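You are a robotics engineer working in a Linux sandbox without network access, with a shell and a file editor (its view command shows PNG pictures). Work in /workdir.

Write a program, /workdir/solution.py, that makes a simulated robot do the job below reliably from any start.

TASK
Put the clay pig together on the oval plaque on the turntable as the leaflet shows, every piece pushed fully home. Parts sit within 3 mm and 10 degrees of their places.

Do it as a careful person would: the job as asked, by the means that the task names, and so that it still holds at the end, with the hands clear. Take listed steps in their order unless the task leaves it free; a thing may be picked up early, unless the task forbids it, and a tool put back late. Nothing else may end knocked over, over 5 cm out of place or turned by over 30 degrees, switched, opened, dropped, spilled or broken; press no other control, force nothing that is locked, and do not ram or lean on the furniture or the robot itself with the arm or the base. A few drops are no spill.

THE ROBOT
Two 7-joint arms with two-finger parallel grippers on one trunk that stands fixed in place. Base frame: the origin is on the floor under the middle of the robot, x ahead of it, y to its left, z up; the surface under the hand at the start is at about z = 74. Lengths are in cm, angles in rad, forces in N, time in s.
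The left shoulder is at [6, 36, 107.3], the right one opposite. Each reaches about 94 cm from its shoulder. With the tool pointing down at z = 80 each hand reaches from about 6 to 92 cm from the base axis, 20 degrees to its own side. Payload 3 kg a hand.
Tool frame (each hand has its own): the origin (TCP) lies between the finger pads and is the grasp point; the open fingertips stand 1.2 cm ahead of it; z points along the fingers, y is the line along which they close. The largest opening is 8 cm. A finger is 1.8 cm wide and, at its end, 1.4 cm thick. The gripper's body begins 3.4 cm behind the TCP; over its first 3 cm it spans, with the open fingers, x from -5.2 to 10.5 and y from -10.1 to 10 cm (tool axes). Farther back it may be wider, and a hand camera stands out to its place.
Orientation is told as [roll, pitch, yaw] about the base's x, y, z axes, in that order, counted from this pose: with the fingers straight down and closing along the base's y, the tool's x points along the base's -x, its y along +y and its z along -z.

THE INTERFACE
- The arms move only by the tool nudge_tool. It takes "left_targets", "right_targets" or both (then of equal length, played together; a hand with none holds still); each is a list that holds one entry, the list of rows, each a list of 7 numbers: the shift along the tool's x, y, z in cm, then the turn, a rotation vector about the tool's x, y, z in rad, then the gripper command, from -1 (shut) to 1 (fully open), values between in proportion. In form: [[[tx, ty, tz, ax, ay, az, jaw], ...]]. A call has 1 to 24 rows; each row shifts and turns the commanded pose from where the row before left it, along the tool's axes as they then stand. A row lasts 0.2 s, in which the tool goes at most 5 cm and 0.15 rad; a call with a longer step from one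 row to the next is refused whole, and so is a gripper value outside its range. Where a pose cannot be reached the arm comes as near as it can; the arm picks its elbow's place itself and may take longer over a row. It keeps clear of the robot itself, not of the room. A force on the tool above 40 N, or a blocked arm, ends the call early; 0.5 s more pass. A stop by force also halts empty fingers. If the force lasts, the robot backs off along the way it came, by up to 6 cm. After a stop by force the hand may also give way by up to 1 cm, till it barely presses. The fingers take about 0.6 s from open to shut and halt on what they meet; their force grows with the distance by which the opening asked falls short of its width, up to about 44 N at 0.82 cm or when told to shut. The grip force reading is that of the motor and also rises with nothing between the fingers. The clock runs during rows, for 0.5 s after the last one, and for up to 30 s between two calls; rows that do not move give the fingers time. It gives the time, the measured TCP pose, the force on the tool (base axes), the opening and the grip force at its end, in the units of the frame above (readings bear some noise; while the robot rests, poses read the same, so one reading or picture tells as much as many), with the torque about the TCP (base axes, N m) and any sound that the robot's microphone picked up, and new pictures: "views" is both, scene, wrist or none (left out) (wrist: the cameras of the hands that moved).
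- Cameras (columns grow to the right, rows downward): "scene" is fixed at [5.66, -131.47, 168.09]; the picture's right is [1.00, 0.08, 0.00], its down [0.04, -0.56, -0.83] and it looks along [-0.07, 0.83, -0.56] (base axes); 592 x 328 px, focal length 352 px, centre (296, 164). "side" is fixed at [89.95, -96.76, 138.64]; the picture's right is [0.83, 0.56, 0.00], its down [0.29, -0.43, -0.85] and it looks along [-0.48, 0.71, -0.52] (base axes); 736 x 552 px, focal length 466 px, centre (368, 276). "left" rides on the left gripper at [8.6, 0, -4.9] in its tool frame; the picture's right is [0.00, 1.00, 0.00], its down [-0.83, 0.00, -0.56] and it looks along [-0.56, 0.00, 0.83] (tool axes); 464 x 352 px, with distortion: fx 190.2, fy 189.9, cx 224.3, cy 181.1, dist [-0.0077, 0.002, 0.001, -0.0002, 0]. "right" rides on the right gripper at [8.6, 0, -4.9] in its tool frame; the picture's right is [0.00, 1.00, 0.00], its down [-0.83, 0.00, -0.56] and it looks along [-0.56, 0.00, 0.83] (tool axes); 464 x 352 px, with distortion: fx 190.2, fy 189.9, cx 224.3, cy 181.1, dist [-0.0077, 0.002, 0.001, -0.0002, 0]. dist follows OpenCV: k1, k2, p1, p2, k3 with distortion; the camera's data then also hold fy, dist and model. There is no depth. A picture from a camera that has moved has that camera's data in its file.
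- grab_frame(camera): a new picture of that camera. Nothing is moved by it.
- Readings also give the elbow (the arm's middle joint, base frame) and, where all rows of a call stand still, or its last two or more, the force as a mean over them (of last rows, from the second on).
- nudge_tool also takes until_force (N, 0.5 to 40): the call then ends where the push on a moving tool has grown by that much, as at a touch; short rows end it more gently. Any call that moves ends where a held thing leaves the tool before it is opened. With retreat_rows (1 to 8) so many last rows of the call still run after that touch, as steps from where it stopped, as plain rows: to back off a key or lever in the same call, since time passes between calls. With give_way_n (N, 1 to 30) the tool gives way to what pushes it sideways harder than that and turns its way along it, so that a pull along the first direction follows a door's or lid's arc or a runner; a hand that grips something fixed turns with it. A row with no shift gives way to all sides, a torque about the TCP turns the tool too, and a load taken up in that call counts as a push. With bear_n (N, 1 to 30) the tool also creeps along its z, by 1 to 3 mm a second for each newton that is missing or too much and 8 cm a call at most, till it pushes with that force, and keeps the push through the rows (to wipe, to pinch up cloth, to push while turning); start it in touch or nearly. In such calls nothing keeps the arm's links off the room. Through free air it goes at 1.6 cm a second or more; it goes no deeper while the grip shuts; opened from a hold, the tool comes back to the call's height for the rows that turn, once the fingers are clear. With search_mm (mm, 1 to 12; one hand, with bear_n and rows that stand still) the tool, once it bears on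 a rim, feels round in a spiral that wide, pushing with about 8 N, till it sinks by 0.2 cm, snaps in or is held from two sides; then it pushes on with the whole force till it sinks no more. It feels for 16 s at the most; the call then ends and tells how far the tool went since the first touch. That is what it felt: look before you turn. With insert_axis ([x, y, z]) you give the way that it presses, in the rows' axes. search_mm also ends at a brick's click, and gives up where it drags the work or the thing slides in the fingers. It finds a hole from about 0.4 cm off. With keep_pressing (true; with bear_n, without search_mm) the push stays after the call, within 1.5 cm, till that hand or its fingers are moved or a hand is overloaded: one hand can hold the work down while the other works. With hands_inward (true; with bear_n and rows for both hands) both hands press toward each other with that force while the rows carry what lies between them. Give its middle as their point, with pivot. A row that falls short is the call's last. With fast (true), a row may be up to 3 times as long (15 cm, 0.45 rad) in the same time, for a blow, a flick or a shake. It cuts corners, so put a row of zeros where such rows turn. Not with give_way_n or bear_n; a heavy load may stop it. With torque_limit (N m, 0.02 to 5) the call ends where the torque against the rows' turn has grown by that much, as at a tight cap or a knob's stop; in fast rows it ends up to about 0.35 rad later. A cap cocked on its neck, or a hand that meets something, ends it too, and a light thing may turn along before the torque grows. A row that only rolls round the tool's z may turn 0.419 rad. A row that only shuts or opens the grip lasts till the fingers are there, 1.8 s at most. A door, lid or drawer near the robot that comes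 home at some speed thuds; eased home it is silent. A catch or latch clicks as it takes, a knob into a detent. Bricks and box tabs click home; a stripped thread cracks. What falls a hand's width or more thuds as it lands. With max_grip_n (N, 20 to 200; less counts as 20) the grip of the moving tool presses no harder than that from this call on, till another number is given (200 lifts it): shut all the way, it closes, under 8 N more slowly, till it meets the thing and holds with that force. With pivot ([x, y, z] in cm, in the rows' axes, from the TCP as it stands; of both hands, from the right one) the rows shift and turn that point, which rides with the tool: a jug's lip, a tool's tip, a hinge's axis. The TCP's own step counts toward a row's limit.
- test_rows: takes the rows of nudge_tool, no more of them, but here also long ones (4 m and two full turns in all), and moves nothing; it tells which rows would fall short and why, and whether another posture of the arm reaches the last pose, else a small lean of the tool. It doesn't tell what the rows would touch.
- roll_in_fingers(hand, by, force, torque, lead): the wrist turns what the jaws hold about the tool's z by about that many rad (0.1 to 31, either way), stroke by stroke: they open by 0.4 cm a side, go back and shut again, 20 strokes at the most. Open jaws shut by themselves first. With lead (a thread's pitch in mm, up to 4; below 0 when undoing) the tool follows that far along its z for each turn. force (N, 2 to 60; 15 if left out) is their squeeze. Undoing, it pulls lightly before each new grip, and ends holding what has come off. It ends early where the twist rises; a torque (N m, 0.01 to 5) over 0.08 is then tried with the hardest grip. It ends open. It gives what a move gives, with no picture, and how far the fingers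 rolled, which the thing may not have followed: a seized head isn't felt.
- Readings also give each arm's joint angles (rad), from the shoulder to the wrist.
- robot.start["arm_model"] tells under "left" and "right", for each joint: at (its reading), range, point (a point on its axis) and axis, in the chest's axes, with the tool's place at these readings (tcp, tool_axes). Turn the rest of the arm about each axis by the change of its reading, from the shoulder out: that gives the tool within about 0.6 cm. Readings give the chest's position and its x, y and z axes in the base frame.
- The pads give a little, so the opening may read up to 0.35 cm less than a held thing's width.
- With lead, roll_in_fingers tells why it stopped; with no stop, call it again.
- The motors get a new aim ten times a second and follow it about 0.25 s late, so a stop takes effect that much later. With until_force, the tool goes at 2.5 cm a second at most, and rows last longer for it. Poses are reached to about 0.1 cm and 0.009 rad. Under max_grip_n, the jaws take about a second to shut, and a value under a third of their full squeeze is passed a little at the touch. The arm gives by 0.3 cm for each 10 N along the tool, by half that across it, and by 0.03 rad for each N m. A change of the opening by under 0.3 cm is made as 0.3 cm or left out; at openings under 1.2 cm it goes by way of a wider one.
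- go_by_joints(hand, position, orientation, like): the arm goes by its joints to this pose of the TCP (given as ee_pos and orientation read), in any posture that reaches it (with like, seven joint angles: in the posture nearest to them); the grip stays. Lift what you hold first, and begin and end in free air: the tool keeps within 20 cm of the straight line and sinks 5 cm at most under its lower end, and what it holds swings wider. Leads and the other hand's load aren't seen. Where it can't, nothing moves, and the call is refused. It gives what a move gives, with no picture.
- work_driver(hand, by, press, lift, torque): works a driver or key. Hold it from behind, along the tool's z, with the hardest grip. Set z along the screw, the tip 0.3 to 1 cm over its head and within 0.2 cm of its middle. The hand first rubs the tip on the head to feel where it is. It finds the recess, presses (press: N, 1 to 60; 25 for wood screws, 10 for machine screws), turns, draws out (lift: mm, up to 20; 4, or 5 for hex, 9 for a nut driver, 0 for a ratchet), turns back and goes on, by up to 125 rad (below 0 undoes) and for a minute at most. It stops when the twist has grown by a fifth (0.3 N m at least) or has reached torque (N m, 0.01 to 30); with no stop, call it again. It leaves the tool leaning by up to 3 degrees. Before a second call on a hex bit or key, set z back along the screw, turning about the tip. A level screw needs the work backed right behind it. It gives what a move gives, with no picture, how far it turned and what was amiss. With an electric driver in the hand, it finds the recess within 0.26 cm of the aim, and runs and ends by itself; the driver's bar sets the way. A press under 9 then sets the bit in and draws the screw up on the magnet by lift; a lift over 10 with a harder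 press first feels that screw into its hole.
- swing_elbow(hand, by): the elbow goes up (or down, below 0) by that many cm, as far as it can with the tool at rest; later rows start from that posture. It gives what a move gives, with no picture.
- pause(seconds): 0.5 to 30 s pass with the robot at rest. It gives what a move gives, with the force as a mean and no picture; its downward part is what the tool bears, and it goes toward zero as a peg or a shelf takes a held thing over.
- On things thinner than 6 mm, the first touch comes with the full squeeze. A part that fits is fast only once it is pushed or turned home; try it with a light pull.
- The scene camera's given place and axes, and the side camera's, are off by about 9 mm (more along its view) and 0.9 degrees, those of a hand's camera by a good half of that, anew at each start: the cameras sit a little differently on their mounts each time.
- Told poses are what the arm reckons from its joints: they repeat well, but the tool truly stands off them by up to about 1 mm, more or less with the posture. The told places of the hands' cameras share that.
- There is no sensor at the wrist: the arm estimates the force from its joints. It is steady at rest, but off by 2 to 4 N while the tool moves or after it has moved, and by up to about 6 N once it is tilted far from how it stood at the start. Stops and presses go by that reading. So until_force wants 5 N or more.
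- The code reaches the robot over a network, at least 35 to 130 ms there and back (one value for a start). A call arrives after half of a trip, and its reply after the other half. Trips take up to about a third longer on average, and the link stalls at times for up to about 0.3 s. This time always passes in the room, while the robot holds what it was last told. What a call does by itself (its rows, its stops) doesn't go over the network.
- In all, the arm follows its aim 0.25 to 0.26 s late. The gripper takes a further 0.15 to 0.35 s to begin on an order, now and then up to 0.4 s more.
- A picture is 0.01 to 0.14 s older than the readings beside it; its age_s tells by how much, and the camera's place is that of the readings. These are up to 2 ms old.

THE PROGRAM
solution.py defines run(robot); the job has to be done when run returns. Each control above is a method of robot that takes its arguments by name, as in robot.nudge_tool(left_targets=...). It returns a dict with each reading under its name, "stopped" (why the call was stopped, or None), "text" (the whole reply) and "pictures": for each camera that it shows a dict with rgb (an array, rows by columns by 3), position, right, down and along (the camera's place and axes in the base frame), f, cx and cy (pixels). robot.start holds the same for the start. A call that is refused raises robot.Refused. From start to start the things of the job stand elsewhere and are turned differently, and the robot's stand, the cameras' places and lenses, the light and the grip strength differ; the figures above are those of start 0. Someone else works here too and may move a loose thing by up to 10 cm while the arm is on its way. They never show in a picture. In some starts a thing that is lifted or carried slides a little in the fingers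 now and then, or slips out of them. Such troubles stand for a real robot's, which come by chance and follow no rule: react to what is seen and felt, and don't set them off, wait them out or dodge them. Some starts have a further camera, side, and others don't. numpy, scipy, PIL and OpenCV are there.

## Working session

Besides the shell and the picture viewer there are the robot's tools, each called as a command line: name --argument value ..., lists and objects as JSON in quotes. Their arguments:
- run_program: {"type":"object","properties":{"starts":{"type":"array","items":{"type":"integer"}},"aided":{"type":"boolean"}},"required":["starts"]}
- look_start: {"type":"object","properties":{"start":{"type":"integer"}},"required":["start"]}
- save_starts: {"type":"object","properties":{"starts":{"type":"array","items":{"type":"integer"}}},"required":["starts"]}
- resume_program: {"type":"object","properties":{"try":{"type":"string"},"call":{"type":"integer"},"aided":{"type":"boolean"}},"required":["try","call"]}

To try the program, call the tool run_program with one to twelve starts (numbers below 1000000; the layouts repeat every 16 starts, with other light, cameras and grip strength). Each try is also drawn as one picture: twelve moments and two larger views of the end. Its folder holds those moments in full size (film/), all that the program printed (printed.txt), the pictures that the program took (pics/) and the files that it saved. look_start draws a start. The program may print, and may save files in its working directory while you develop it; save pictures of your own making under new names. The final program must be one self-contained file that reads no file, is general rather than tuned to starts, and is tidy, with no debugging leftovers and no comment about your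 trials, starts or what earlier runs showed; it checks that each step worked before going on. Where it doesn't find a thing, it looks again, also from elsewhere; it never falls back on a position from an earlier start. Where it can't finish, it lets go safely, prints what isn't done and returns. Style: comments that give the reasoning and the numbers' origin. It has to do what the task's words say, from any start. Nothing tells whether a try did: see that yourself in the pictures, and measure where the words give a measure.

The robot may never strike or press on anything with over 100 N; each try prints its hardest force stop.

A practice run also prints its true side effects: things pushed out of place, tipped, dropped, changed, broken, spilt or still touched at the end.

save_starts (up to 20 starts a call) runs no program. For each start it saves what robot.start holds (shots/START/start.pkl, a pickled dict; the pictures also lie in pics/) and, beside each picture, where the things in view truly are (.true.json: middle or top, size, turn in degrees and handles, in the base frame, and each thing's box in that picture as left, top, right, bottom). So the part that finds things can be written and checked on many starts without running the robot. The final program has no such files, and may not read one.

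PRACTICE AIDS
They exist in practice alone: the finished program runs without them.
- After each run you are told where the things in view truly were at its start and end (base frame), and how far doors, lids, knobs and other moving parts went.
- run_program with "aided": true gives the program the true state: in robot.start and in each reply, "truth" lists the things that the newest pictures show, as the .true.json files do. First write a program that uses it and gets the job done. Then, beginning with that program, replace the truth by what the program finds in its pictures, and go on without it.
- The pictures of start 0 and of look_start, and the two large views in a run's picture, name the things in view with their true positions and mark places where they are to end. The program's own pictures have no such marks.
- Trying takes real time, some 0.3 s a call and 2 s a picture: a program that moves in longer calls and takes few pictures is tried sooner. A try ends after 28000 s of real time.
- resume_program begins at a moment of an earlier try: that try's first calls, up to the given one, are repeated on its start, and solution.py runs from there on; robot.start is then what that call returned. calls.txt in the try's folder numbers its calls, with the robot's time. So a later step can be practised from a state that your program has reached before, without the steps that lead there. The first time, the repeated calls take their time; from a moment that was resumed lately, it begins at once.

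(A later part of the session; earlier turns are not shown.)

```bash
cd /workdir && cat src/n_work.py
```

```text
# ----------------------------------------------------------------------------------------------
# Handling the parts
# ----------------------------------------------------------------------------------------------
TOUCH = 8                   # N: twice what the force reading may be off while the tool moves
STEADY_MOUNTS = belief(0.08, 0.003)     # what is left after calibration: the arms' own 1 mm
SLIDES = [(x, 0, z, 0, a * DEG, 0) for x, z, a in ((0, 0.5, 0), (0.5, 0, 0), (-0.5, 0, 0), (0, -0.5, 0),
                                                   (0, 0, 20), (0, 0, -20))]
HOME = 0.06                 # a part that stands off its seat by less counts as pushed home


def roll_of(T):
    return np.arctan2(T[1, 0] - T[0, 1], T[0, 0] + T[1, 1])


def turned_like(goal, part):
    """The goal, turned about its axis as near to the part's pose as the part's symmetry allows."""
    roll, turns = roll_of(inverse(goal) @ part.T), KINDS[part.kind].turns
    return goal @ pose(about(2, np.round(roll * turns / (2 * np.pi)) * 2 * np.pi / turns if turns else roll))


class Job(Lookout):
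    def goal(self, index):
        _, host, seat = STEPS[index]
        return self.host(index).T @ seat

    def host(self, index):
        return next(thing for thing in [self.room.plaque] + self.room.built if thing.kind == STEPS[index][1])

    def held(self, hand):
        """The hand's load where it now is."""
        load = self.rig.load[hand]
        return thing_at(load.kind, self.rig.tool(hand) @ load.T)

    def fetch(self, plan):
        """Picks a loose part up, and finds how it lies in the fingers."""
        rig, hand, part, reach = self.rig, plan.hand, plan.part, plan.pick
        rig.park(other(hand))
        rig.jaws(hand, reach.opening)
        rig.go(hand, reach.entry, reach.q)
        grip, seen = inverse(part.T) @ reach.T, part.T
        self.confirm(part, [self.eyes.take(hand)])
        if np.linalg.norm(middle(part) - place(seen, part.solids[0].middle)) > 0.3:
            self.inspected.remove(part)
            raise Setback(f"the {part.kind} has moved a little")
        T, part.T = reach.T, seen
        landed = rig.glide(hand, T, pace=1, until_force=TOUCH)
        if landed:
            rig.jaws(hand, 0)
        self.room.loose.remove(part)
        if not landed or abs(rig.gap(hand) + 0.1 - plan.width) > 0.4:
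            rig.jaws(hand, reach.opening)
            rig.glide(hand, reach.entry)
            raise Setback(f"the grip on the {part.kind} failed", middle(part))
        # The fingers draw it to the middle between them, but leave it where it was along them.
        rig.load[hand] = thing_at(part.kind, inverse(rig.tool(hand)) @ part.T)
        rig.load[hand].T[1, 3] = inverse(grip)[1, 3]
        rig.glide(hand, reach.entry, pace=1.5)
        self.gauge_load(hand, [self.eyes.take(hand)], 0.1)

    def gauge_load(self, hand, views, doubt):
        """Finds how the part lies in the fingers. Doubt scales how far it may be off from what is known;
        it is free to be far off only where that explains the pictures clearly better: then it has slid."""
        rig, part = self.rig, self.held(hand)
        if rig.gap(hand) < 0.5:
            rig.load[hand] = None
            raise Setback(f"the {part.kind} slipped out", middle(part))
        axes, others, slid = rig.tool(hand)[:3, :3], self.beside(part), self.held(hand)
        share, _ = refit(part, views, others, belief((0.06, 0.03, 0.06), (0.015, 0.02, 0.03), axes) / doubt ** 2)
        if share < 0.65 and refit(slid, views, others, belief((0.15, 0.03, 0.15), (0.03, 0.1, 0.06), axes),
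                                  SLIDES @ np.kron(np.eye(2), axes).T)[0] > max(share + 0.15, 0.55):
            part = slid
        if doubt >= 1 and part.kind in ("trotter", "snout") and read_tokens(part, views, others):
            refit(part, views, others, belief(0.03, (0.01, 0.01, 0.1), part.T[:3, :3]))
        rig.load[hand].T = inverse(rig.tool(hand)) @ part.T

    def gauge_seat(self, views, index):
        """Where the seat is. The plaque is fitted with all that is on it; then body or head by
        itself, which has 3 degrees of play on the rod."""
        room, host = self.room, self.host(index)
        others = room.furniture() + [self.held(hand) for hand in HANDS if self.rig.load[hand]]
        found, count = fit([room.plaque], views, others, [belief((0.5, 0.5, 0.002), (0.0005, 0.0005, 0.05))], (8, 4, 2),
                           STEADY_MOUNTS, room.built)[0]
        self.pig_share = found / (count + 10), count
        if host is room.plaque:
            return self.goal(index)
        seen = thing_at(host.kind, host.T)
        fit([seen], views, others + [thing for thing in room.things() if thing is not host],
            [belief(0.05, (0.01, 0.01, 0.03))], (3, 1.5))
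        host.T = host.T @ pose(about(2, roll_of(inverse(host.T) @ seen.T)))
        return seen.T @ STEPS[index][2]

    def gauge(self, hand, index, watchers, doubt):
        """The cameras measure the held part against its seat. Returns the seat, turned as the part is
        where that makes no difference, and the part's pose in its frame."""
        views = [self.eyes.take(watcher) for watcher in watchers]
        goal = self.gauge_seat(views, index)
        self.gauge_load(hand, views, doubt)
        goal = turned_like(goal, self.held(hand))
        return goal, inverse(goal) @ self.held(hand).T

    def line_up(self, hand, index, watchers, goal, off, aside):
        """Brings the held part in line with its seat, 4 mm before the first touch. The arm stops up to
        1 mm short of its aim, so the aim moves by what is missing and not to where the part should be."""
        rig, target = self.rig, pose(at=aside + (KINDS[STEPS[index][0]].stroke + 0.4) * EZ)
        for _ in range(4):
            rig.glide(hand, goal @ target @ inverse(goal @ off) @ rig.aim[hand], pace=0.6, until_force=TOUCH)
            goal, off = self.gauge(hand, index, watchers, 0.4)
            if np.linalg.norm((off - target)[:2, 3]) < 0.07 and turn_between(off, target) < 3 * DEG:
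                break
        return goal, off

    def slide_on(self, hand, index, watchers, goal, off, height):
        """Moves the held part along its seat's axis to that height, and measures again."""
        rig = self.rig
        rig.glide(hand, shifted(rig.aim[hand], (height - off[2, 3]) * goal[:3, 2]), pace=0.5, until_force=TOUCH)
        return self.gauge(hand, index, watchers, 0.4)

    def seat(self, hand, index, reach):
        """Puts the held part on its seat while the other hand looks on from the side."""
        rig, kind, views = self.rig, STEPS[index][0], []
        stroke = KINDS[kind].stroke
        rig.park(other(hand))
        rig.go(hand, reach.entry, reach.q)
        points = place(self.goal(index), lathe([(0.3, 0.6), (stroke + 0.3, 0.6), (stroke + 1.5, 0.8)], sides=4))
        self.eyes.study(other(hand), points, views, np.array([16, 20, 24, 29]) + stroke / 2, 16, most=1,
                        pitches=LOW_PITCHES, busy=reach.run[:-1])
        watchers = [hand] + [other(hand)] * len(views)
        goal, off = self.gauge(hand, index, watchers, 1)
        if turn_between(off, np.eye(4)) > 12 * DEG or np.linalg.norm(off[:2, 3]) > 0.8:
            return
        # A miss is most likely along the sight of the hand's own camera, so further tries lie that way.
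        sight = unit((place(inverse(goal) @ rig.tool(hand), self.eyes.mounts[hand][:3, 3]) - off[:3, 3]) * (1, 1, 0))
        for aside in (0, 0, 0.17, -0.17):
            goal, off = self.line_up(hand, index, watchers, goal, off, aside * sight)
            goal, off = self.slide_on(hand, index, watchers, goal, off, stroke - 0.7)
            for _ in range(3):
                if HOME < off[2, 3] < stroke - 0.4:
                    goal, off = self.slide_on(hand, index, watchers, goal, off, -0.06)
            if off[2, 3] < 2 * HOME and np.linalg.norm(off[:2, 3]) < 0.25:
                return self.let_go(hand, index, watchers, goal)
            goal, off = self.slide_on(hand, index, watchers, goal, off, stroke + 0.8)
        self.regrip = True
        raise Setback(f"the {kind} does not go home")

    def let_go(self, hand, index, watchers, goal):
        rig, kind = self.rig, STEPS[index][0]
        part = thing_at(kind, turned_like(self.goal(index), self.held(hand)))
        rig.jaws(hand, rig.gap(hand) + LET_GO)
        rig.load[hand] = None
        rig.glide(hand, shifted(rig.aim[hand], (KINDS[kind].stroke + STAND_OFF) * goal[:3, 2]), pace=1.5)
        self.room.built.append(part)
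        views = [self.eyes.take(watcher) for watcher in watchers]
        goal, seen = self.gauge_seat(views, index), thing_at(kind, part.T)
        self.check = refit(seen, views, self.beside(part), belief(0.15, 0.05)), inverse(turned_like(goal, seen)) @ seen.T

    def lay_down(self, hand, reach):
        """Puts the held part down on a free spot and finds how it has come to rest."""
        rig = self.rig
        rig.go(hand, reach.entry, reach.q)
        self.gauge_load(hand, [self.eyes.take(hand)], 0.1)
        part = self.held(hand)
        drop = place(part.T, skin(part))[:, 2].min() - self.room.floor(middle(part))
        drop = min(drop, place(rig.tool(hand), gripper_skin(reach.opening))[:, 2].min() - self.room.floor(middle(part)))
        rig.glide(hand, shifted(rig.aim[hand], -drop * EZ), pace=1, until_force=TOUCH)
        rig.jaws(hand, rig.gap(hand) + LET_GO)
        rig.load[hand] = None
        rig.glide(hand, reach.entry)
        self.search(middle(part), 4)

    def push_turntable(self, by):
        rig, room = self.rig, self.room
        hand, reach = plan_push(rig, by) or (None, None)
        if not reach:
            raise Setback("the turntable cannot be pushed")
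        rig.park(other(hand))
        rig.jaws(hand, PUSH_OPENING)
        rig.go(hand, reach.entry, reach.q)
        rig.glide(hand, reach.T, pace=1, until_force=TOUCH)
        end = shifted(reach.T, by + PUSH_PLAY * unit(by))
        rig.glide(hand, end, pace=0.4)
        room.slide_turntable(by)
        back = shifted(end, -PUSH_PLAY * unit(by))
        rig.glide(hand, back, shifted(back, 4 * EZ))
        views = []
        self.eyes.study(hand, place(room.turntable.T, lathe([(0, 11)], sides=8)), views, [30], 12, [room.plaque], most=2)
        fit([room.turntable], views, [room.leaflet, room.plaque] + room.built, [belief((2, 2, 0.01), 0.001)], (12, 6, 3))
        fit([room.plaque], views, room.furniture(), [ON_A_TOP], (12, 6, 3, 2), riders=room.built)

    def make_room(self, parts, goal):
        """None of the parts can go to the goal with one grip: moves one of them, or what is in the way."""
        rig, room = self.rig, self.room
        plan = next(filter(None, (plan_shift(rig, part, goal) for part in parts)), None)
        if not plan:
            loose, room.loose = room.loose, parts[:1]
            hemmed_in, room.loose = plan_shift(rig, parts[0]), loose
            if not hemmed_in:
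                by = plan_slide(rig, parts[0])
                if by is None:
                    raise Setback(f"the {parts[0].kind} cannot be got at")
                return self.push_turntable(by)
            near = sorted(loose, key=lambda thing: np.linalg.norm(middle(thing) - middle(parts[0])))[1:4]
            plan = next(filter(None, (plan_shift(rig, thing) for thing in near)), None)
            if not plan:
                raise Setback(f"the {parts[0].kind} is hemmed in")
        self.fetch(plan)
        self.lay_down(plan.hand, plan.seat)

    def advance(self, index):
        """Does the next thing that the step needs."""
        rig, room, goal = self.rig, self.room, self.goal(index)
        parts = [part for part in room.loose if part.kind == STEPS[index][0]]
        hand = next((hand for hand in HANDS if rig.load[hand]), None)
        if hand:
            load = rig.load[hand]
            reach = load.kind == STEPS[index][0] and not self.regrip and plan_seat(rig, hand, goal)
            if reach:
                return self.seat(hand, index, reach)
            rot = tippings(load.kind, rig.tool(hand)[None], load.T[None], rig.gap(hand) + LET_GO)[0][0]
            reach = find_rest(rig, hand, self.held(hand), load.T, rot, rig.gap(hand) + LET_GO)
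            if not reach:
                raise Setback(f"there is no place for the {load.kind}")
            self.regrip = False
            return self.lay_down(hand, reach)
        if not parts:
            return self.find_parts(self.survey())
        for part in parts:
            if part not in self.inspected:
                self.inspect(part)
                self.inspected.append(part)
        plans = list(filter(None, (plan_move(rig, part, goal) for part in parts)))
        if plans:
            return self.fetch(min(plans, key=lambda plan: plan.cost))
        self.make_room(parts, goal)

    def work(self):
        self.inspected, self.regrip = [], False
        self.find_furniture()
        views = self.eyes.first + self.survey()
        self.settle_furniture(views)
        self.find_parts(views)
        for index in range(len(STEPS)):
            for _ in range(12):
                try:
                    self.advance(index)
                except Setback as setback:
                    print(f"Step {index + 1}: {setback.args[0]}.")
                    if len(setback.args) > 1:
                        self.search(setback.args[1], 11)
                if len(self.room.built) > index:
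                    break
            else:
                break
            back = np.r_[self.room.centre - self.room.turntable.T[:2, 3], 0]
            if np.linalg.norm(back) > 1.5:
                self.push_turntable(back)
        for hand in HANDS:
            self.rig.park(hand)
```

```bash
cd /workdir && cat src/m_job.py
```

```text
# ----------------------------------------------------------------------------------------------
# Knowing where things are
# ----------------------------------------------------------------------------------------------
ON_A_TOP = belief((2, 2, 0.01), (0.001, 0.001, 0.1))
LEAFLET_BELIEF = belief((2, 2, 0.2), (0.01, 0.02, 0.1))
GOOD_FIT = 0.45             # the share of a part's outline that lies on edges where it really is
LYING_MOVES = [(0, 0, 0, 0, 0, a * DEG) for a in (15, -15)]


class Lookout:
    def __init__(self, rig):
        self.rig, self.eyes = rig, Eyes(rig)

    def find_furniture(self):
        views = self.eyes.first
        turntable = thing_at("turntable", find_turntable(views)[0])
        block, leaflet, plaque = (thing_at(kind, find(views, turntable)[0]) for kind, find in
                                  (("block", find_block), ("leaflet", find_leaflet), ("plaque", find_plaque)))
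        self.eyes.calibrate(views, [turntable, block, leaflet], [belief((2, 2, 0.03), 0.002), ON_A_TOP, LEAFLET_BELIEF],
                            [], (6, 3, 1.5))
        self.room = self.rig.room = Room(turntable, block, leaflet, plaque)

    def floor_cells(self):
        """Points just over the table wherever a part can lie and be got at."""
        cells = grid(np.arange(TABLE_FRONT + 2, 24, 2.5), np.arange(-47.5, 48, 2.5), [BOARD_Z + 0.7])
        cells[:, :2] += self.room.centre
        cells[:, 2] = self.room.floor(cells) + 0.7
        return cells[(self.room.beyond_plate(cells) > -1.5) & (self.room.distance(cells) > 0)]

    def survey(self):
        """Pictures of the whole table, each hand taking its own side."""
        cells, views = self.floor_cells(), []
        for hand in HANDS:
            side = self.rig.arms[hand].side
            foci = grid([-11, 0, 13], side * np.array([3, 18, 34]), [BOARD_Z]) + np.r_[self.room.centre, 0]
            self.rig.park(other(hand))
            self.eyes.study(hand, cells[side * (cells[:, 1] - self.room.centre[1]) > -1], views, [23], 12.3, foci=foci,
                            floor=PLATE_Z + 2)
        return views

    def settle_furniture(self, views):
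        room = self.room
        fixed = [belief((2, 2, 0.01), 0.001), ON_A_TOP]
        self.eyes.calibrate(views, [room.turntable, room.block], fixed, [room.leaflet], (10, 6, 3))
        room.plaque.T = find_plaque(views, room.turntable)[0]
        self.eyes.calibrate(views, [room.turntable, room.block, room.plaque], fixed + [ON_A_TOP], [room.leaflet],
                            (4, 2, 1.5))
        room.centre = room.turntable.T[:2, 3].copy()
        fit([room.leaflet], views, [room.turntable, room.plaque], [LEAFLET_BELIEF], (6, 3, 2))

    def missing(self):
        kinds = [kind for kind, _, _ in STEPS]
        for thing in self.room.built + self.room.loose + [load for load in self.rig.load.values() if load]:
            kinds.remove(thing.kind)
        return kinds

    def find_parts(self, views, centre=None, radius=None):
        """Adds those of the missing parts that the pictures show, round the centre or anywhere."""
        room = self.room
        low, high = (room.centre + (TABLE_FRONT, TABLE_END), room.centre + (27, 52)) if centre is None else (
            centre[:2] - radius, centre[:2] + radius)
        room.loose += recognise(room, views, self.missing(), np.r_[low, TABLE_Z - 0.2], np.r_[high, 82], list(room.loose))

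    def nearer_hand(self, point):
        return min(HANDS, key=lambda hand: np.linalg.norm(self.rig.arms[hand].shoulder - point))

    def search(self, centre, radius):
        """Looks for missing parts round the centre."""
        hand, cells, views = self.nearer_hand(centre), self.floor_cells(), []
        cells = cells[np.linalg.norm((cells - centre)[:, :2], axis=1) < radius]
        if len(cells):
            self.rig.park(other(hand))
            self.eyes.study(hand, cells, views, [16 + radius / 2], 13, most=4, floor=PLATE_Z)
        if len(views) > 1:
            self.find_parts(views, centre, radius + 3)

    def beside(self, part):
        return [thing for thing in self.room.furniture() + self.room.things() if thing is not part]

    def match(self, part, views):
        """Fits a loose part to pictures. The ways in which it usually lies have a start on the others."""
        usual = lies_as_usual(part)
        share, count = refit(part, views, self.beside(part), resting_belief(usual), LYING_MOVES)
        return share - 0.06 * (not usual), count

    def confirm(self, part, views):
        """A part that is not there any more is struck off."""
        share, count = self.match(part, views)
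        if share < GOOD_FIT and count > 25:
            self.room.loose.remove(part)
            raise Setback(f"the {part.kind} is not where it was seen", middle(part))

    def inspect(self, part):
        """A close look at a loose part from two sides, or from more if it does not look as expected."""
        room, centre, views = self.room, middle(part), []
        hand, points = self.nearer_hand(centre), place(part.T, part.solids[0].points[::29])
        distances = np.array([12, 16]) + 1.5 * part.solids[0].radius
        self.rig.park(other(hand))
        self.eyes.study(hand, points, views, distances, 14.5, [part], most=2)
        if self.match(part, views)[0] < 0.66:
            self.eyes.study(hand, points, views, distances, 17, [part], most=2)
            room.loose.remove(part)
            rivals = recognise(room, views, [part.kind], centre - (4, 4, 3), centre + 4, list(room.loose))
            part.T = max([part] + rivals, key=lambda rival: self.match(rival, views)[0]).T
            room.loose.append(part)
        if part.kind in ("trotter", "snout"):
            if not read_tokens(part, views, self.beside(part)):
                points, normals = tokens(part)
                self.eyes.study(hand, points, views, distances, 8, [part], normals, centre[None], 1, pitches=LOW_PITCHES)
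                read_tokens(part, views, self.beside(part))
        self.confirm(part, views)
```

```bash
cd /workdir && cat src/g_rig.py src/j_eyes.py
```

```text
# ----------------------------------------------------------------------------------------------
# Moving the arms
# ----------------------------------------------------------------------------------------------
MOST_ROWS, MOST_TURN = 24, 0.12     # of a call and of a row; the interface allows 0.15 rad
WIDEST = 8.0
PARKED = np.array([38.0, 33.0, 108.0])


class Setback(Exception):
    """A step did not go as planned; the job takes stock and tries again."""


class NoWay(Setback):
    """The arm cannot get there; nothing has been touched."""


def other(hand):
    return HANDS[hand == "left"]


class Rig:
    """The two arms: their readings, their commanded poses and ways that touch nothing."""

    def __init__(self, robot):
        self.robot, self.read = robot, robot.start
        self.arms = {hand: Arm(hand, robot.start) for hand in HANDS}
        self.aim = {hand: self.tool(hand) for hand in HANDS}        # rows count from here
        self.opening = {hand: WIDEST for hand in HANDS}             # as last asked for
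        self.load = {hand: None for hand in HANDS}                  # a thing, posed in the tool's frame
        self.room = None

    def tool(self, hand):
        return pose(Rotation.from_euler("xyz", self.read[hand + "_orientation"]).as_matrix() @ TOOL_DOWN,
                    self.read[hand + "_ee_pos"])

    def joints(self, hand):
        return np.array(self.read[hand + "_joint angles"])

    def gap(self, hand):
        return self.read[hand + "_finger_gap"]

    def force(self, hand):
        return np.array(self.read.get(hand + "_mean force", self.read[hand + "_force"]))

    def apart(self, hand, q, gap, other_q=None, other_gap=None):
        """For each of the postures q how far the arm stays from the other arm."""
        arm, second = self.arms[hand], self.arms[other(hand)]
        other_q = self.joints(other(hand)) if other_q is None else other_q
        other_gap = self.gap(other(hand)) if other_gap is None else other_gap
        mine, theirs = arm_balls(arm, q), arm_balls(second, other_q)
        to_tool, their_tool = inverse(arm.tool(q)), second.tool(other_q)
        return np.minimum.reduce([
            (np.linalg.norm(mine[:, :, None] - theirs, axis=-1) - BALL_RADII[:, None] - BALL_RADII).min((1, 2)),
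            (outside_gripper(place(to_tool, theirs), gap) - BALL_RADII).min(1),
            (outside_gripper(place(inverse(their_tool), mine), other_gap) - BALL_RADII).min(1),
            outside_gripper(place(to_tool @ their_tool, gripper_skin(other_gap)), gap).min(1),
            outside_gripper(place(inverse(to_tool @ their_tool), gripper_skin(gap)), other_gap).min(1)])

    def arm_clearance(self, hand, q):
        """How far the arm's links stay from the room, and its forearm from its own gripper."""
        arm = self.arms[hand]
        balls = arm_balls(arm, q)
        own = outside_gripper(place(inverse(arm.tool(q)), balls[:, :8]), WIDEST) - BALL_RADII[:8]
        return np.minimum(self.room.ball_clearance(balls, BALL_RADII), own.min(1) + 1)

    def clearance(self, hand, q):
        tools, load = self.arms[hand].tool(q), self.load[hand]
        out = np.minimum.reduce([self.room.clearance(tools, self.gap(hand)), self.arm_clearance(hand, q) + 1,
                                 self.apart(hand, q, self.gap(hand))])
        if load is not None:
            out = np.minimum(out, self.room.ball_clearance(place(tools @ load.T, skin(load)[::5]), 0))
        return out

    def postures(self, hand, T, near=None):
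        """The postures for a tool pose in which the arm is clear of the room, best first."""
        arm = self.arms[hand]
        q = arm.postures(T)
        near = self.joints(hand) if near is None else near
        if not len(q):
            return q
        room = self.arm_clearance(hand, q)
        order = np.argsort(arm.awkwardness(q) + 0.04 * np.sum((q - near) ** 2, 1) + 0.6 * np.exp(-np.abs(room)))
        return q[order[room[order] > 0]]

    def way(self, hand, goal):
        """Postures on a free way to the goal, straight in the joints between them; None without one.
        The ways that are tried lead by poses drawn back from, or lifted over, the two ends."""
        arm, start = self.arms[hand], self.joints(hand)
        least = np.minimum(1.8, self.clearance(hand, np.array([start, goal])) - 0.25)

        def free(a, b):
            travel = np.linalg.norm(np.diff(arm.tool(np.linspace(a, b, 9))[:, :3, 3], axis=0), axis=1).sum()
            q = np.linspace(a, b, int((travel + 14 * np.abs(b - a).max()) / 2.0) + 3)[1:-1]
            # Next to an end that is itself near to something, the way may be as near.
            need = np.minimum.reduce([low + 0.5 * np.abs(q - end).max(1) / 0.15 for low, end in zip(least, (start, goal))]
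                                     + [np.full(len(q), 1.6)])
            return all(np.all(self.clearance(hand, q[i::4]) > need[i::4]) for i in range(min(4, len(q))))

        if free(start, goal):
            return [goal]
        nodes = [start, goal]
        for end in (start, goal):
            T = arm.tool(end)
            for by in (8 * EZ - 4 * T[:3, 2], (108 - T[2, 3]) * EZ, 14 * EZ + 12 * arm.side * EY - 8 * EX):
                q = arm.postures(shifted(T, by))
                nodes += list(q[np.argsort(np.sum((q - end) ** 2, 1))[:1]])
        for roll in (start[6], goal[6]):
            nodes.append(np.r_[0, -0.35, 0, 2.25, 0, 1.2, roll])
        verdicts, dice = {(0, 1): False}, np.random.default_rng(0)
        for _ in range(4):
            cost = np.abs(np.array(nodes)[:, None] - nodes).max(-1) + 0.5
            while True:
                for (i, j), verdict in verdicts.items():
                    cost[i, j] = cost[j, i] = cost[i, j] if verdict else np.inf
                length, before = shortest_path(cost, indices=0, return_predecessors=True)
                if np.isinf(length[1]):
                    break
                chain = [1]
                while chain[0]:
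                    chain.insert(0, before[chain[0]])
                for link in zip(chain, chain[1:]):
                    if link not in verdicts:
                        verdicts[link] = free(nodes[link[0]], nodes[link[1]])
                    if not verdicts[link]:
                        break
                else:
                    return [nodes[i] for i in chain[1:]]
            # No luck so far: some postures at random near those that are known.
            more = np.array(nodes)[dice.integers(len(nodes), size=60)] + dice.normal(0, 0.25, (60, 7))
            more = more[np.all((more > arm.low + JOINT_MARGIN) & (more < arm.high - JOINT_MARGIN), 1)]
            nodes += list(more[self.clearance(hand, more) > 1.8][:6])
        return None

    def go(self, hand, T, q=None):
        """Takes the tool to the pose T by a free way, in the posture q or else the best one."""
        choice = self.postures(hand, T) if q is None else q[None]
        choice = choice[self.apart(hand, choice, self.gap(hand)) > 0.5] if len(choice) else choice
        way = self.way(hand, choice[0]) if len(choice) else None
        if way is None:
            raise NoWay("there is no free way")
        for node in way:
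            start = self.joints(hand)
            # In hops, so that the robot has no cause to choose a way of its own.
            for hop in np.linspace(start, node, int(np.abs(node - start).max() / 1.6) + 2)[1:]:
                self.hop(hand, T if np.allclose(hop, way[-1]) else self.arms[hand].tool(hop), hop)

    def park(self, hand):
        """Takes the hand up and back to its own side, out of the other one's way."""
        T = pose(TOOL_DOWN, PARKED * [1, self.arms[hand].side, 1])
        if np.linalg.norm(self.tool(hand)[:3, 3] - T[:3, 3]) > 1:
            self.go(hand, T)

    def hop(self, hand, T, q):
        angles = Rotation.from_matrix(T[:3, :3] @ TOOL_DOWN).as_euler("xyz")
        try:
            self.read = self.robot.go_by_joints(hand=hand, position=T[:3, 3].tolist(),
                                                orientation=angles.tolist(), like=q.tolist())
        except self.robot.Refused as refusal:
            raise NoWay(f"the robot refused a move: {refusal}")
        self.aim[hand] = self.tool(hand) if self.read["stopped"] else T
        if self.read["stopped"]:
            raise Setback(self.read["stopped"])

    def play(self, hand, rows, end, **options):
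        """One call of rows, after which the commanded pose is end unless the call was stopped."""
        rows = np.c_[rows, np.full(len(rows), self.opening[hand] / 4 - 1)]
        self.read = self.robot.nudge_tool(**{hand + "_targets": [rows.tolist()]}, **options)
        self.aim[hand] = self.tool(hand) if self.read["stopped"] or "bear_n" in options else end
        return not self.read["stopped"]

    def glide(self, hand, *poses, pace=2.5, **options):
        """Straight moves through the poses, pace cm to a row. Tells whether they ran to their end."""
        run = [self.aim[hand]]
        for T in poses:
            count = max(np.linalg.norm(T[:3, 3] - run[-1][:3, 3]) / pace, turn_between(run[-1], T) / MOST_TURN)
            run += list(blend(run[-1], T, np.linspace(0, 1, int(count) + 2)[1:]))
        for i in range(0, len(run) - 1, MOST_ROWS):
            some = np.array(run[i:i + MOST_ROWS + 1])
            steps = inverse(some[:-1]) @ some[1:]
            if not self.play(hand, np.c_[steps[:, :3, 3], turn_vector(steps[:, :3, :3])], some[-1], **options):
                return False
        return True

    def stand(self, hand, rows=1, **options):
        return self.play(hand, np.zeros((rows, 6)), self.aim[hand], **options)

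    def jaws(self, hand, opening, **options):
        self.opening[hand] = float(np.clip(opening, 0, WIDEST))
        self.stand(hand, **options)


# ----------------------------------------------------------------------------------------------
# Choosing where to look from
# ----------------------------------------------------------------------------------------------
FINGER_ROW = 0.3            # the fingers reach up to this slope under the picture's middle
LOW_PITCHES = (-62, -45, -28, -10, 8)     # of the tool, for views from 4 to 74 degrees over the level
MOUNT_BELIEF = belief(0.35, 0.006)      # the cameras sit some 5 mm and half a degree off


class Eyes:
    """The two hand cameras. Their poses are reckoned from the tools' readings, so that an error in
    those is the same in what is seen and in where the hand then goes."""

    def __init__(self, rig):
        self.rig, self.mounts, self.balances, self.first = rig, {}, {}, []
        for hand in HANDS:
            picture = rig.read["pictures"].get(hand) or rig.robot.grab_frame(camera=hand)["pictures"][hand]
            axes = np.array([picture["right"], picture["down"], picture["along"]], float).T
            told = pose(Rotation.from_matrix(axes).as_matrix(), picture["position"])
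            self.mounts[hand] = inverse(rig.tool(hand)) @ told
            self.balances[hand] = white_balance(View(picture, hand, told))
            self.first.append(self.view(hand, picture))

    def view(self, hand, picture):
        rig = self.rig
        view = View(picture, hand, rig.tool(hand) @ self.mounts[hand], self.balances[hand])
        view.tool = rig.tool(hand)
        view.screens = gripper_at(view.tool, rig.gap(hand), "palm") + gripper_at(rig.tool(other(hand)), rig.gap(other(hand)))
        return view

    def take(self, hand):
        return self.view(hand, self.rig.robot.grab_frame(camera=hand)["pictures"][hand])

    def calibrate(self, views, things, beliefs, others, reaches):
        fit(things, views, others, beliefs, reaches, MOUNT_BELIEF)
        self.mounts.update({view.hand: inverse(view.tool) @ view.T for view in views})

    def sharpness(self, cameras, points, normals=None):
        """For cameras and points [camera, point]: what a picture tells of the point's place, as a
        3 x 3 matrix in (pixels / cm) squared; zero where the point is out of the picture. A point
        with a normal lies on a face, and only shows from that side."""
        lens = self.first[0]
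        seen = place(inverse(cameras), points)
        slope = seen[..., :2] / np.maximum(seen[..., 2:], 0.1)
        inside = lens.holds(slope * lens.focal + lens.centre, 14) & (slope[..., 1] < FINGER_ROW)
        rays = points - cameras[:, None, :3, 3]
        weight, rays = inside * lens.focal[0] ** 2 / np.sum(rays ** 2, -1), unit(rays)
        if normals is None:
            # Parts on the table hide each other in a flat view, so only views over 40 degrees count fully.
            weight *= np.where(points[:, 2] < PLATE_Z, np.clip((-rays[..., 2] - 0.5) / 0.2, 0, 1), 1)
        else:
            weight *= np.clip((-np.sum(rays * normals, -1) - 0.6) / 0.2, 0, 1)
        return weight[..., None, None] * (np.eye(3) - rays[..., None] * rays[..., None, :])

    def study(self, hand, points, views, distances, enough, but=(), normals=None, foci=None, most=8, floor=0,
              pitches=(-28, -10, 8, 24), busy=()):
        """Adds pictures to views, taken from about that far, till the points have been seen well
        and from different sides: till the log of the determinant of their sharpness is enough.
        The things in but do not hide them; the other arm will take the postures in busy."""
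        rig, mount, second = self.rig, self.mounts[hand], other(hand)
        screens = [thing for thing in rig.room.furniture() + rig.room.things() if thing not in but]
        foci = points.mean(0, keepdims=True) if foci is None else foci
        yaw, pitch, side, distance = grid(np.arange(0, 360, 30), pitches, [0, -27, 27][:3 if len(foci) < 3 else 1], distances).T
        rot = about(2, yaw * DEG) @ about(1, pitch * DEG) @ TOOL_DOWN
        # The focus lies 24 degrees off the fingers' direction: in the middle of the free picture.
        sight = about(1, -24 * DEG) @ about(0, side * DEG) @ EZ * distance[:, None] + mount[:3, 3]
        tools = pose(rot, foci[:, None] - (rot @ sight[..., None])[..., 0]).reshape(-1, 4, 4)
        tools = tools[place(tools, gripper_skin(WIDEST)[::7])[..., 2].min(1) > floor]
        offers, postures = self.sharpness(tools @ mount, points, normals), {}
        known = np.tile(np.eye(3), (len(points), 1, 1))
        for camera in [view.T for view in views] + [rig.arms[second].tool(q) @ self.mounts[second] for q in busy[-1:]]:
            known += self.sharpness(camera[None], points, normals)[0] * unhidden(camera, points, screens)[:, None, None]
        screens += gripper_at(rig.arms[second].tool(busy[-1]), rig.gap(second)) if len(busy) else []

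        def worth(information):
            return np.minimum(np.linalg.slogdet(information)[1], enough).mean(-1)

        def posture(T):
            q = rig.postures(hand, T) if rig.room.clearance(T[None], rig.gap(hand))[0] > 1.5 else []
            for theirs in busy:
                q = q[rig.apart(hand, q, rig.gap(hand), theirs, rig.gap(second) + LET_GO) > 1.5] if len(q) else q
            return q[0] if len(q) and rig.arms[hand].awkwardness(q[0]) < 4 else None

        while most:
            here = rig.tool(hand)
            trouble = 1 + np.linalg.norm(tools[:, :3, 3] - here[:3, 3], axis=1) / 150 + turn_between(tools, here) / 6
            gains = worth(known + offers) - worth(known)
            while True:             # only the most promising poses are checked for free sight and reach
                i = np.argmax(gains / trouble)
                if gains[i] < (0.06 if len(foci) > 1 else 0.3):
                    return
                if i in postures:
                    break
                offers[i] *= unhidden(tools[i] @ mount, points, screens)[:, None, None]
                postures[i] = posture(tools[i]) if offers[i].any() else None
                gains[i] = (postures[i] is not None) * (worth(known + offers[i]) - worth(known))
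                offers[i] *= postures[i] is not None
            with contextlib.suppress(NoWay):
                rig.go(hand, tools[i], postures[i])
                views.append(self.take(hand))
                known, most = known + offers[i], most - 1
            offers[i] = 0
```

```bash
cd /workdir && cat src/h_plan.py
```

```text
# ----------------------------------------------------------------------------------------------
# Choosing grips
# ----------------------------------------------------------------------------------------------
PAD_MIDDLE = 0.35           # along the tool's z: a pad runs from 0.5 cm behind the TCP to the tip
SLACKS = (1.6, 0.7)         # how much wider than a part the fingers open: with room, and without
PUSH_OPENING = 5.0          # two fingers that far apart push the plate without spinning it
PUSH_PLAY = 0.6             # between them and its rim as they come down
STAND_OFF = 2.0             # from a seat's entry to the first touch
LET_GO = 0.8                # and how much wider to let go of it


@dataclass
class Reach:
    """A tool pose, the pose from which a straight move leads there, and the posture at that one."""
    T: np.ndarray
    entry: np.ndarray
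    q: np.ndarray
    opening: float
    run: np.ndarray         # the postures on the way in
    cost: float


def grip_styles(upright, contacts, leans):
    """Grips from tool axes [azimuth] and the points midway between the two contacts. A style is a
    lean about the closing line and the spot on the pads that meets the contacts. Returns the tool's
    poses [style, azimuth] and a cost to each style that grows as the spot nears the pad's edge."""
    spots = [(0, PAD_MIDDLE), (0, 0.62), (0, 0.8), (0.3, 0.62), (-0.3, 0.62), (0.52, 0.82), (-0.52, 0.82)]
    lean, u, w = np.array([(a * DEG, *spot) for a in leans for spot in spots]).T
    rot = upright @ about(1, lean)[:, None]
    tools = pose(rot, contacts - (rot @ np.c_[u, 0 * u, w][:, None, :, None])[..., 0])
    edge = np.minimum(0.9 - np.abs(u), 1.2 - w)
    return tools, (4 * (0.85 - edge) + 0.5 * np.abs(lean) + np.abs(u))[:, None]


def square_grips(kind):
    """Grips for fitting a part, in its own frame: the fingers close across its axis, at its waist.
    Returns the tool's poses [style, azimuth], the width at each azimuth and the costs."""
    size = KINDS[kind]
    azimuths = np.arange(0, 360, 10 if size.width == size.depth else 90) * DEG      # an oval only square
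    leans = np.arange(-60, 61, 7.5) if size.width > 5 else np.arange(-172.5, 181, 7.5)
    tools, cost = grip_styles(about(2, azimuths + np.pi / 2) @ TOOL_DOWN, size.waist * EZ, leans)
    widths = np.hypot(size.width * np.cos(azimuths), size.depth * np.sin(azimuths))
    return tools, widths, cost + (widths > size.width + 0.1) * 2.0


def carrying_grips(part):
    """Grips that only have to carry a part, in the base frame: any two opposite spots of its clay, or
    of the whole of it, will do if the line between them is within the pads' friction (25 degrees)."""
    azimuth, slope = grid(np.arange(0, 360, 10), [0, -20, 20]).T * DEG
    upright = np.tile(about(2, azimuth) @ about(0, slope) @ TOOL_DOWN, (2, 1, 1))
    closing, ends = upright[:, :, 1], []
    whole = place(part.T, np.concatenate([solid.points for solid in part.solids]))
    for sign in (1, -1):
        along = sign * closing @ whole.T
        along[:len(slope), len(part.solids[0].points):] = -np.inf
        weights = np.exp((along - along.max(1, keepdims=True)) / 0.02)
        ends.append(weights @ whole / weights.sum(1, keepdims=True))
    skew = angle_between(ends[0] - ends[1], closing)
    keep = skew < 25 * DEG
    keep[len(slope):] &= np.linalg.norm(np.subtract(*np.split(ends[0] - ends[1], 2)), axis=1) > 0.1
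    first, second = ends[0][keep], ends[1][keep]
    tools, cost = grip_styles(upright[keep], (first + second) / 2, np.arange(-45, 46, 9))
    widths = np.ceil(np.sum((first - second) * closing[keep], 1) * 10) / 10
    # Taken end to end, a part tends to swing round till it lies across the fingers.
    cost = cost + 5 * skew[keep] + 3 * np.abs(np.tile(slope, 2)[keep]) + 2.5 * (widths - widths.min())
    for end in (first, second):
        x, _, z = np.moveaxis((inverse(tools) @ np.c_[end, np.ones(len(end))][..., None])[..., :3, 0], -1, 0)
        cost[(np.abs(x) > 0.8) | (z > 1.05) | (z < -0.4)] = np.inf
    for column, width in enumerate(widths):         # nor may the dowel be in the fingers' way
        cost[clearance_to(part, tools[:, column], width + 0.3) < 0, column] = np.inf
    return tools, widths, cost


def tightness(clearance):
    """The cost of passing that near to something."""
    return np.where(clearance > 0.05, 4 * np.exp(-np.maximum(clearance, 0) / 0.35), np.inf)


def clearances(room, tools, gaps, but=()):
    """Room.clearance for a table of poses with an opening to each column."""
    out = np.zeros(tools.shape[:2])
    for gap in np.unique(gaps.round(2)):
        columns = gaps.round(2) == gap
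        some = tools[:, columns].reshape(-1, 4, 4)
        rough = room.distance(place(some, gripper_skin(gap)[::23])).min(1)
        rough[rough > 0] = room.clearance(some[rough > 0], gap, but, floor=0)
        out[:, columns] = rough.reshape(len(tools), -1)
    return out


def posture_costs(arm, tools, wanted):
    """How awkward the best posture is for each of the wanted poses; infinite for the rest."""
    out = np.full(wanted.shape, np.inf)
    for index in zip(*np.nonzero(wanted)):
        q = arm.postures(tools[index], 40)
        if len(q):
            out[index] = arm.awkwardness(q).min()
    return out


def find_reach(rig, hand, T, ways, opening, but=()):
    """The best way in to the pose T, of the given shifts from it; None if none is free."""
    arm, shares = rig.arms[hand], np.array([1, 0.7, 0.4, 0.2, 0])[:, None]
    lines = [pose(T[:3, :3], T[:3, 3] + shares * by) for by in ways]
    room = np.array([rig.room.clearance(line, opening, but) for line in lines])
    costs = tightness(room).mean(1) + tightness(room[:, 0] - 0.6)
    for i in np.argsort(costs)[:np.isfinite(costs).sum()]:
        choice = rig.postures(hand, lines[i][0])
        for q in choice[::max(1, len(choice) // 8)][:5]:
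            run = arm.follow(q, lines[i])
            if run is not None and rig.arm_clearance(hand, run).min() > 0:
                return Reach(T, lines[i][0], q, opening, run, costs[i] + arm.awkwardness(run).max())
    return None


def ways_from_table(T):
    """Up, back along the fingers, between these two, or along the pads."""
    back, along = -T[:3, 2], T[:3, 0]
    return [5.5 * unit(by) for by in (EZ, back, EZ + back, back + 0.5 * along, back - 0.5 * along) if unit(by)[2] > 0.4]


def pick_costs(room, part, tools, widths):
    """For a table of grips on a part that lies in the room: their costs, and how wide to open."""
    by_slack = np.array([tightness(clearances(room, tools, widths + slack, [part])) + 0.8 * i
                         for i, slack in enumerate(SLACKS)])
    return by_slack.min(0), np.minimum(widths + np.take(SLACKS, by_slack.argmin(0)), WIDEST)


@dataclass
class Plan:
    hand: str
    part: Thing
    pick: Reach
    seat: Reach
    width: float
    cost: float


def plan_move(rig, part, goal, hands=HANDS):
    """The cheapest way to pick the part up and set it down at the goal with one grip, or None."""
    size, room = KINDS[part.kind], rig.room
    grips, widths, grip_cost = square_grips(part.kind)
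    picks, seats = part.T @ grips, goal @ grips
    seat_cost = tightness(clearances(room, seats, widths + LET_GO, [part]))
    pick_cost, openings = pick_costs(room, part, picks, widths)
    pick_cost += grip_cost
    # From one azimuth at the pick, the part's symmetry leads to these at the seat.
    count = len(widths)
    offsets = np.arange(0, count, count // (size.turns or count))
    partners = (np.arange(count)[:, None] + offsets) % count
    seat_wanted = np.isfinite(seat_cost) & np.isfinite(pick_cost)[:, partners].any(2)
    pick_wanted = np.isfinite(pick_cost) & np.isfinite(seat_cost)[:, partners].any(2)
    options = []
    for hand in hands:
        first = pick_cost + posture_costs(rig.arms[hand], picks, pick_wanted)
        second = seat_cost + posture_costs(rig.arms[hand], seats, seat_wanted)
        total = first[:, :, None] + second[:, partners]
        options += [(total[s, a, k], hand, s, a, partners[a, k]) for s, a, k in np.argwhere(np.isfinite(total))]
    best, picked, seated = None, {}, {}
    for rough, hand, s, a, b in sorted(options):
        if best is not None and (rough > best.cost or len(picked) + len(seated) > 40):
            break
        if (hand, s, a) not in picked:
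            picked[hand, s, a] = find_reach(rig, hand, picks[s, a], ways_from_table(picks[s, a]), openings[s, a], [part])
        if picked[hand, s, a] and (hand, s, b) not in seated:
            seated[hand, s, b] = find_reach(rig, hand, seats[s, b], [(size.stroke + STAND_OFF) * goal[:3, 2]],
                                            widths[b] + LET_GO, [part])
        pick, seat = picked[hand, s, a], seated.get((hand, s, b))
        if pick and seat:
            cost = max(rough, pick.cost + seat.cost + pick_cost[s, a] + seat_cost[s, b])
            if best is None or cost < best.cost:
                best = Plan(hand, part, pick, seat, widths[a], cost)
    return best


def plan_seat(rig, hand, goal):
    """The best way to the goal for the part that the hand holds, as it now lies in the fingers."""
    load, opening = rig.load[hand], rig.gap(hand) + LET_GO
    size, ways = KINDS[load.kind], []
    tools = (goal @ pose(about(2, np.linspace(0, 2 * np.pi, size.turns or 36, endpoint=False))) @ inverse(load.T))[None]
    costs = tightness(clearances(rig.room, tools, np.full(tools.shape[1], opening)))
    costs = (costs + posture_costs(rig.arms[hand], tools, np.isfinite(costs)) + 0.3 * turn_between(tools, rig.tool(hand)))[0]
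    for i in np.argsort(costs)[:np.isfinite(costs).sum()]:
        reach = find_reach(rig, hand, tools[0, i], [(size.stroke + STAND_OFF) * goal[:3, 2]], opening)
        ways += [(reach.cost + costs[i], reach)] if reach else []
        if len(ways) > 3:
            break
    return min(ways, key=lambda way: way[0])[1] if ways else None


def unhandiness(kind, rot):
    """How far parts with these axes are from lying in the handiest way; an ear also has to lie flat."""
    size = KINDS[kind]
    off = np.abs(np.arccos(np.clip(rot[..., 2, 2], -1, 1)) - size.tilts[0] * DEG)
    return off + (size.width > size.depth) * np.abs(np.arcsin(np.clip(rot[..., 2, 0], -1, 1)))


def free_spots(room, part):
    """Level places on the table, the board or the block with room all round, and their costs."""
    spots = grid(np.arange(TABLE_FRONT + 9, TABLE_BACK - 9, 2.0), np.arange(TABLE_END + 9, 44, 2.0), [0])
    spots[:, :2] += room.centre
    spots[:, 2] = room.floor(spots)
    spots = spots[(room.floor(spots, 4) == room.floor(spots, -4)) & (room.distance(spots + 6 * EZ) > 4.5)]
    gaps = [room.beyond_plate(spots) - 2]
    gaps += [np.linalg.norm(spots - middle(thing), axis=1) - thing.solids[0].radius
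             for thing in room.loose if thing is not part]
    gap = np.min(gaps, 0) - part.solids[0].radius
    return spots[gap > 2], (6 * np.exp(-gap / 3) + np.linalg.norm(spots - middle(part), axis=1) / 15)[gap > 2]


def settled(room, kind, T):
    """A part that is let go in the pose T, once it has tipped into its handiest way of lying."""
    level, centre = unit(np.cross(EZ, T[:3, 2]) + 1e-6 * EX), SHAPES[kind][0].middle
    rot = turn(level * (KINDS[kind].tilts[0] * DEG - angle_between(T[:3, 2], EZ))) @ T[:3, :3]
    part = thing_at(kind, pose(rot, place(T, centre) - rot @ centre))
    part.T[2, 3] += room.floor(middle(part)) - place(part.T, skin(part))[:, 2].min()
    return part


def find_rest(rig, hand, part, held, rot, opening, goal=None):
    """A way to put down the part, which has the pose held in the tool's frame, on a free spot, with
    the tool's axes rot but turned about the vertical; if it can be, so that it can go on to the goal."""
    room = rig.room
    spots, costs = free_spots(room, part)
    spots, costs = spots[np.argsort(costs)[:60:3]], np.sort(costs)[:60:3]
    rots = about(2, np.arange(0, 360, 30) * DEG) @ rot
    points = place(pose(rots) @ held, skin(part))
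    tools = pose(rots, spots[:, None] - np.c_[points.mean(1)[:, :2], points[..., 2].min(1)])
    costs = costs[:, None] + tightness(clearances(room, tools, np.full(len(rots), opening), [part]))
    costs += posture_costs(rig.arms[hand], tools, np.isfinite(costs))
    first, lies = None, part.T
    for i in np.argsort(costs.min(0))[:np.isfinite(costs).any(0).sum()] if len(spots) else ():
        reach = find_reach(rig, hand, tools[costs[:, i].argmin(), i], [5 * EZ], opening, [part])
        if reach and goal is not None and unhandiness(part.kind, rot @ held[:3, :3]) < 40 * DEG:
            part.T = settled(room, part.kind, reach.T @ held).T
            first, reach, part.T = first or reach, plan_move(rig, part, goal) and reach, lies
        if reach:
            return reach
    return first


def tippings(kind, tools, held, opening):
    """For grips on a part, which has the poses held in the tools' frames: the tools' axes after the
    turn about the closing line that best lays it on a top, and how unhandy it then is."""
    leans = np.arange(-99, 100, 4.5) * DEG
    rot = tools[:, None, :3, :3] @ about(1, leans)
    points = np.concatenate([solid.points for solid in SHAPES[kind]])[::3]
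    lowest = (rot[..., 2, :] @ np.swapaxes(place(held, points), 1, 2)).min(-1)
    room = (rot[..., 2, :] @ gripper_skin(opening).T).min(-1) - lowest
    cost = np.where(room > 0.12, unhandiness(kind, rot @ held[:, None, :3, :3]) + 0.05 * np.abs(leans), np.inf)
    return rot[np.arange(len(rot)), cost.argmin(1)], cost.min(1)


def plan_shift(rig, part, goal=None):
    """A way to move the part to a free spot, turned as far toward its handiest way of lying as the
    hand can turn without touching the top; None if there is none."""
    tools, widths, grip_cost = carrying_grips(part)
    costs, openings = pick_costs(rig.room, part, tools, widths)
    options = np.argwhere(np.isfinite(costs + grip_cost))
    costs, helds = (costs + grip_cost)[tuple(options.T)], inverse(tools[tuple(options.T)]) @ part.T
    rots = np.zeros((len(options), 3, 3))
    for some in np.array_split(np.arange(len(options)), len(options) // 100 + 1) if len(options) else ():
        rots[some], unhandy = tippings(part.kind, tools[tuple(options[some].T)], helds[some], widths.max() + LET_GO)
        costs[some] += 12 * unhandy
    hands = sorted(HANDS, key=lambda hand: np.linalg.norm(rig.arms[hand].shoulder - middle(part)))
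    tries = 0
    for i in np.argsort(costs)[:min(600, np.isfinite(costs).sum())]:
        s, a = options[i]
        for hand in hands:
            if tries < 6 and len(rig.postures(hand, tools[s, a])):
                pick = find_reach(rig, hand, tools[s, a], ways_from_table(tools[s, a]), openings[s, a], [part])
                rest = pick and find_rest(rig, hand, part, helds[i], rots[i], widths[a] + LET_GO, goal)
                tries += bool(pick)
                if rest:
                    return Plan(hand, part, pick, rest, widths[a], costs[i])
    return None


def plan_push(rig, by):
    """A push on the plate's rim that slides the turntable by that much: the hand and its reach."""
    room, pushes = rig.room, []
    for hand, half_turn, lean in itertools.product(HANDS, (0, np.pi), (0, -13, 13, -26, 26)):
        rot = about(2, np.arctan2(by[1], by[0])) @ about(1, lean * DEG) @ about(2, half_turn) @ TOOL_DOWN
        line = pose(rot, room.turntable.T[:3, 3] - 0.4 * EZ - np.arange(14, 19, 0.1)[:, None] * unit(by))
        T = line[np.argmax(room.clearance(line, PUSH_OPENING) > PUSH_PLAY - 0.2)]
        reach = find_reach(rig, hand, T, [4 * EZ], PUSH_OPENING)
        room.slide_turntable(by)
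        run = reach and rig.arms[hand].follow(reach.run[-1], blend(T, shifted(T, by), [0.5, 1]))
        if run is not None and min(room.clearance(shifted(T, by)[None], PUSH_OPENING)[0],
                                   rig.arm_clearance(hand, run[-1:])[0]) > 0.2:
            pushes.append((reach.cost + abs(lean) / 15, hand, reach))
        room.slide_turntable(-by)
    return min(pushes, key=lambda push: push[0])[1:] if pushes else None


def plan_slide(rig, part):
    """The plate overhangs the board, and the palm cannot get down beside it. This finds a slide of the
    turntable that frees the part, leaving its foot on the board and clear of the other things."""
    room, options = rig.room, []
    for length, direction in itertools.product((4, 7), about(2, np.arange(0, 360, 30) * DEG) @ EX):
        by = np.r_[room.centre - room.turntable.T[:2, 3], 0] + length * direction
        if by @ (middle(part) - room.turntable.T[:3, 3]) > 0 or not plan_push(rig, by):
            continue
        room.slide_turntable(by)
        loose, room.loose = room.loose, [part]
        points = np.concatenate([place(thing.T, skin(thing)) for thing in loose + [room.block]])
        under = room.beyond_plate(points) + (PLATE_RADIUS - FOOT_RADIUS) * (points[:, 2] < PLATE_Z - PLATE_THICKNESS - 0.3)
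        plan = under.min() > 1 and plan_shift(rig, part)
        room.loose = loose
        room.slide_turntable(-by)
        options += [(plan.cost + 2 * plan.pick.cost + length / 2, by)] if plan else []
    return min(options, key=lambda option: option[0])[1] if options else None
```

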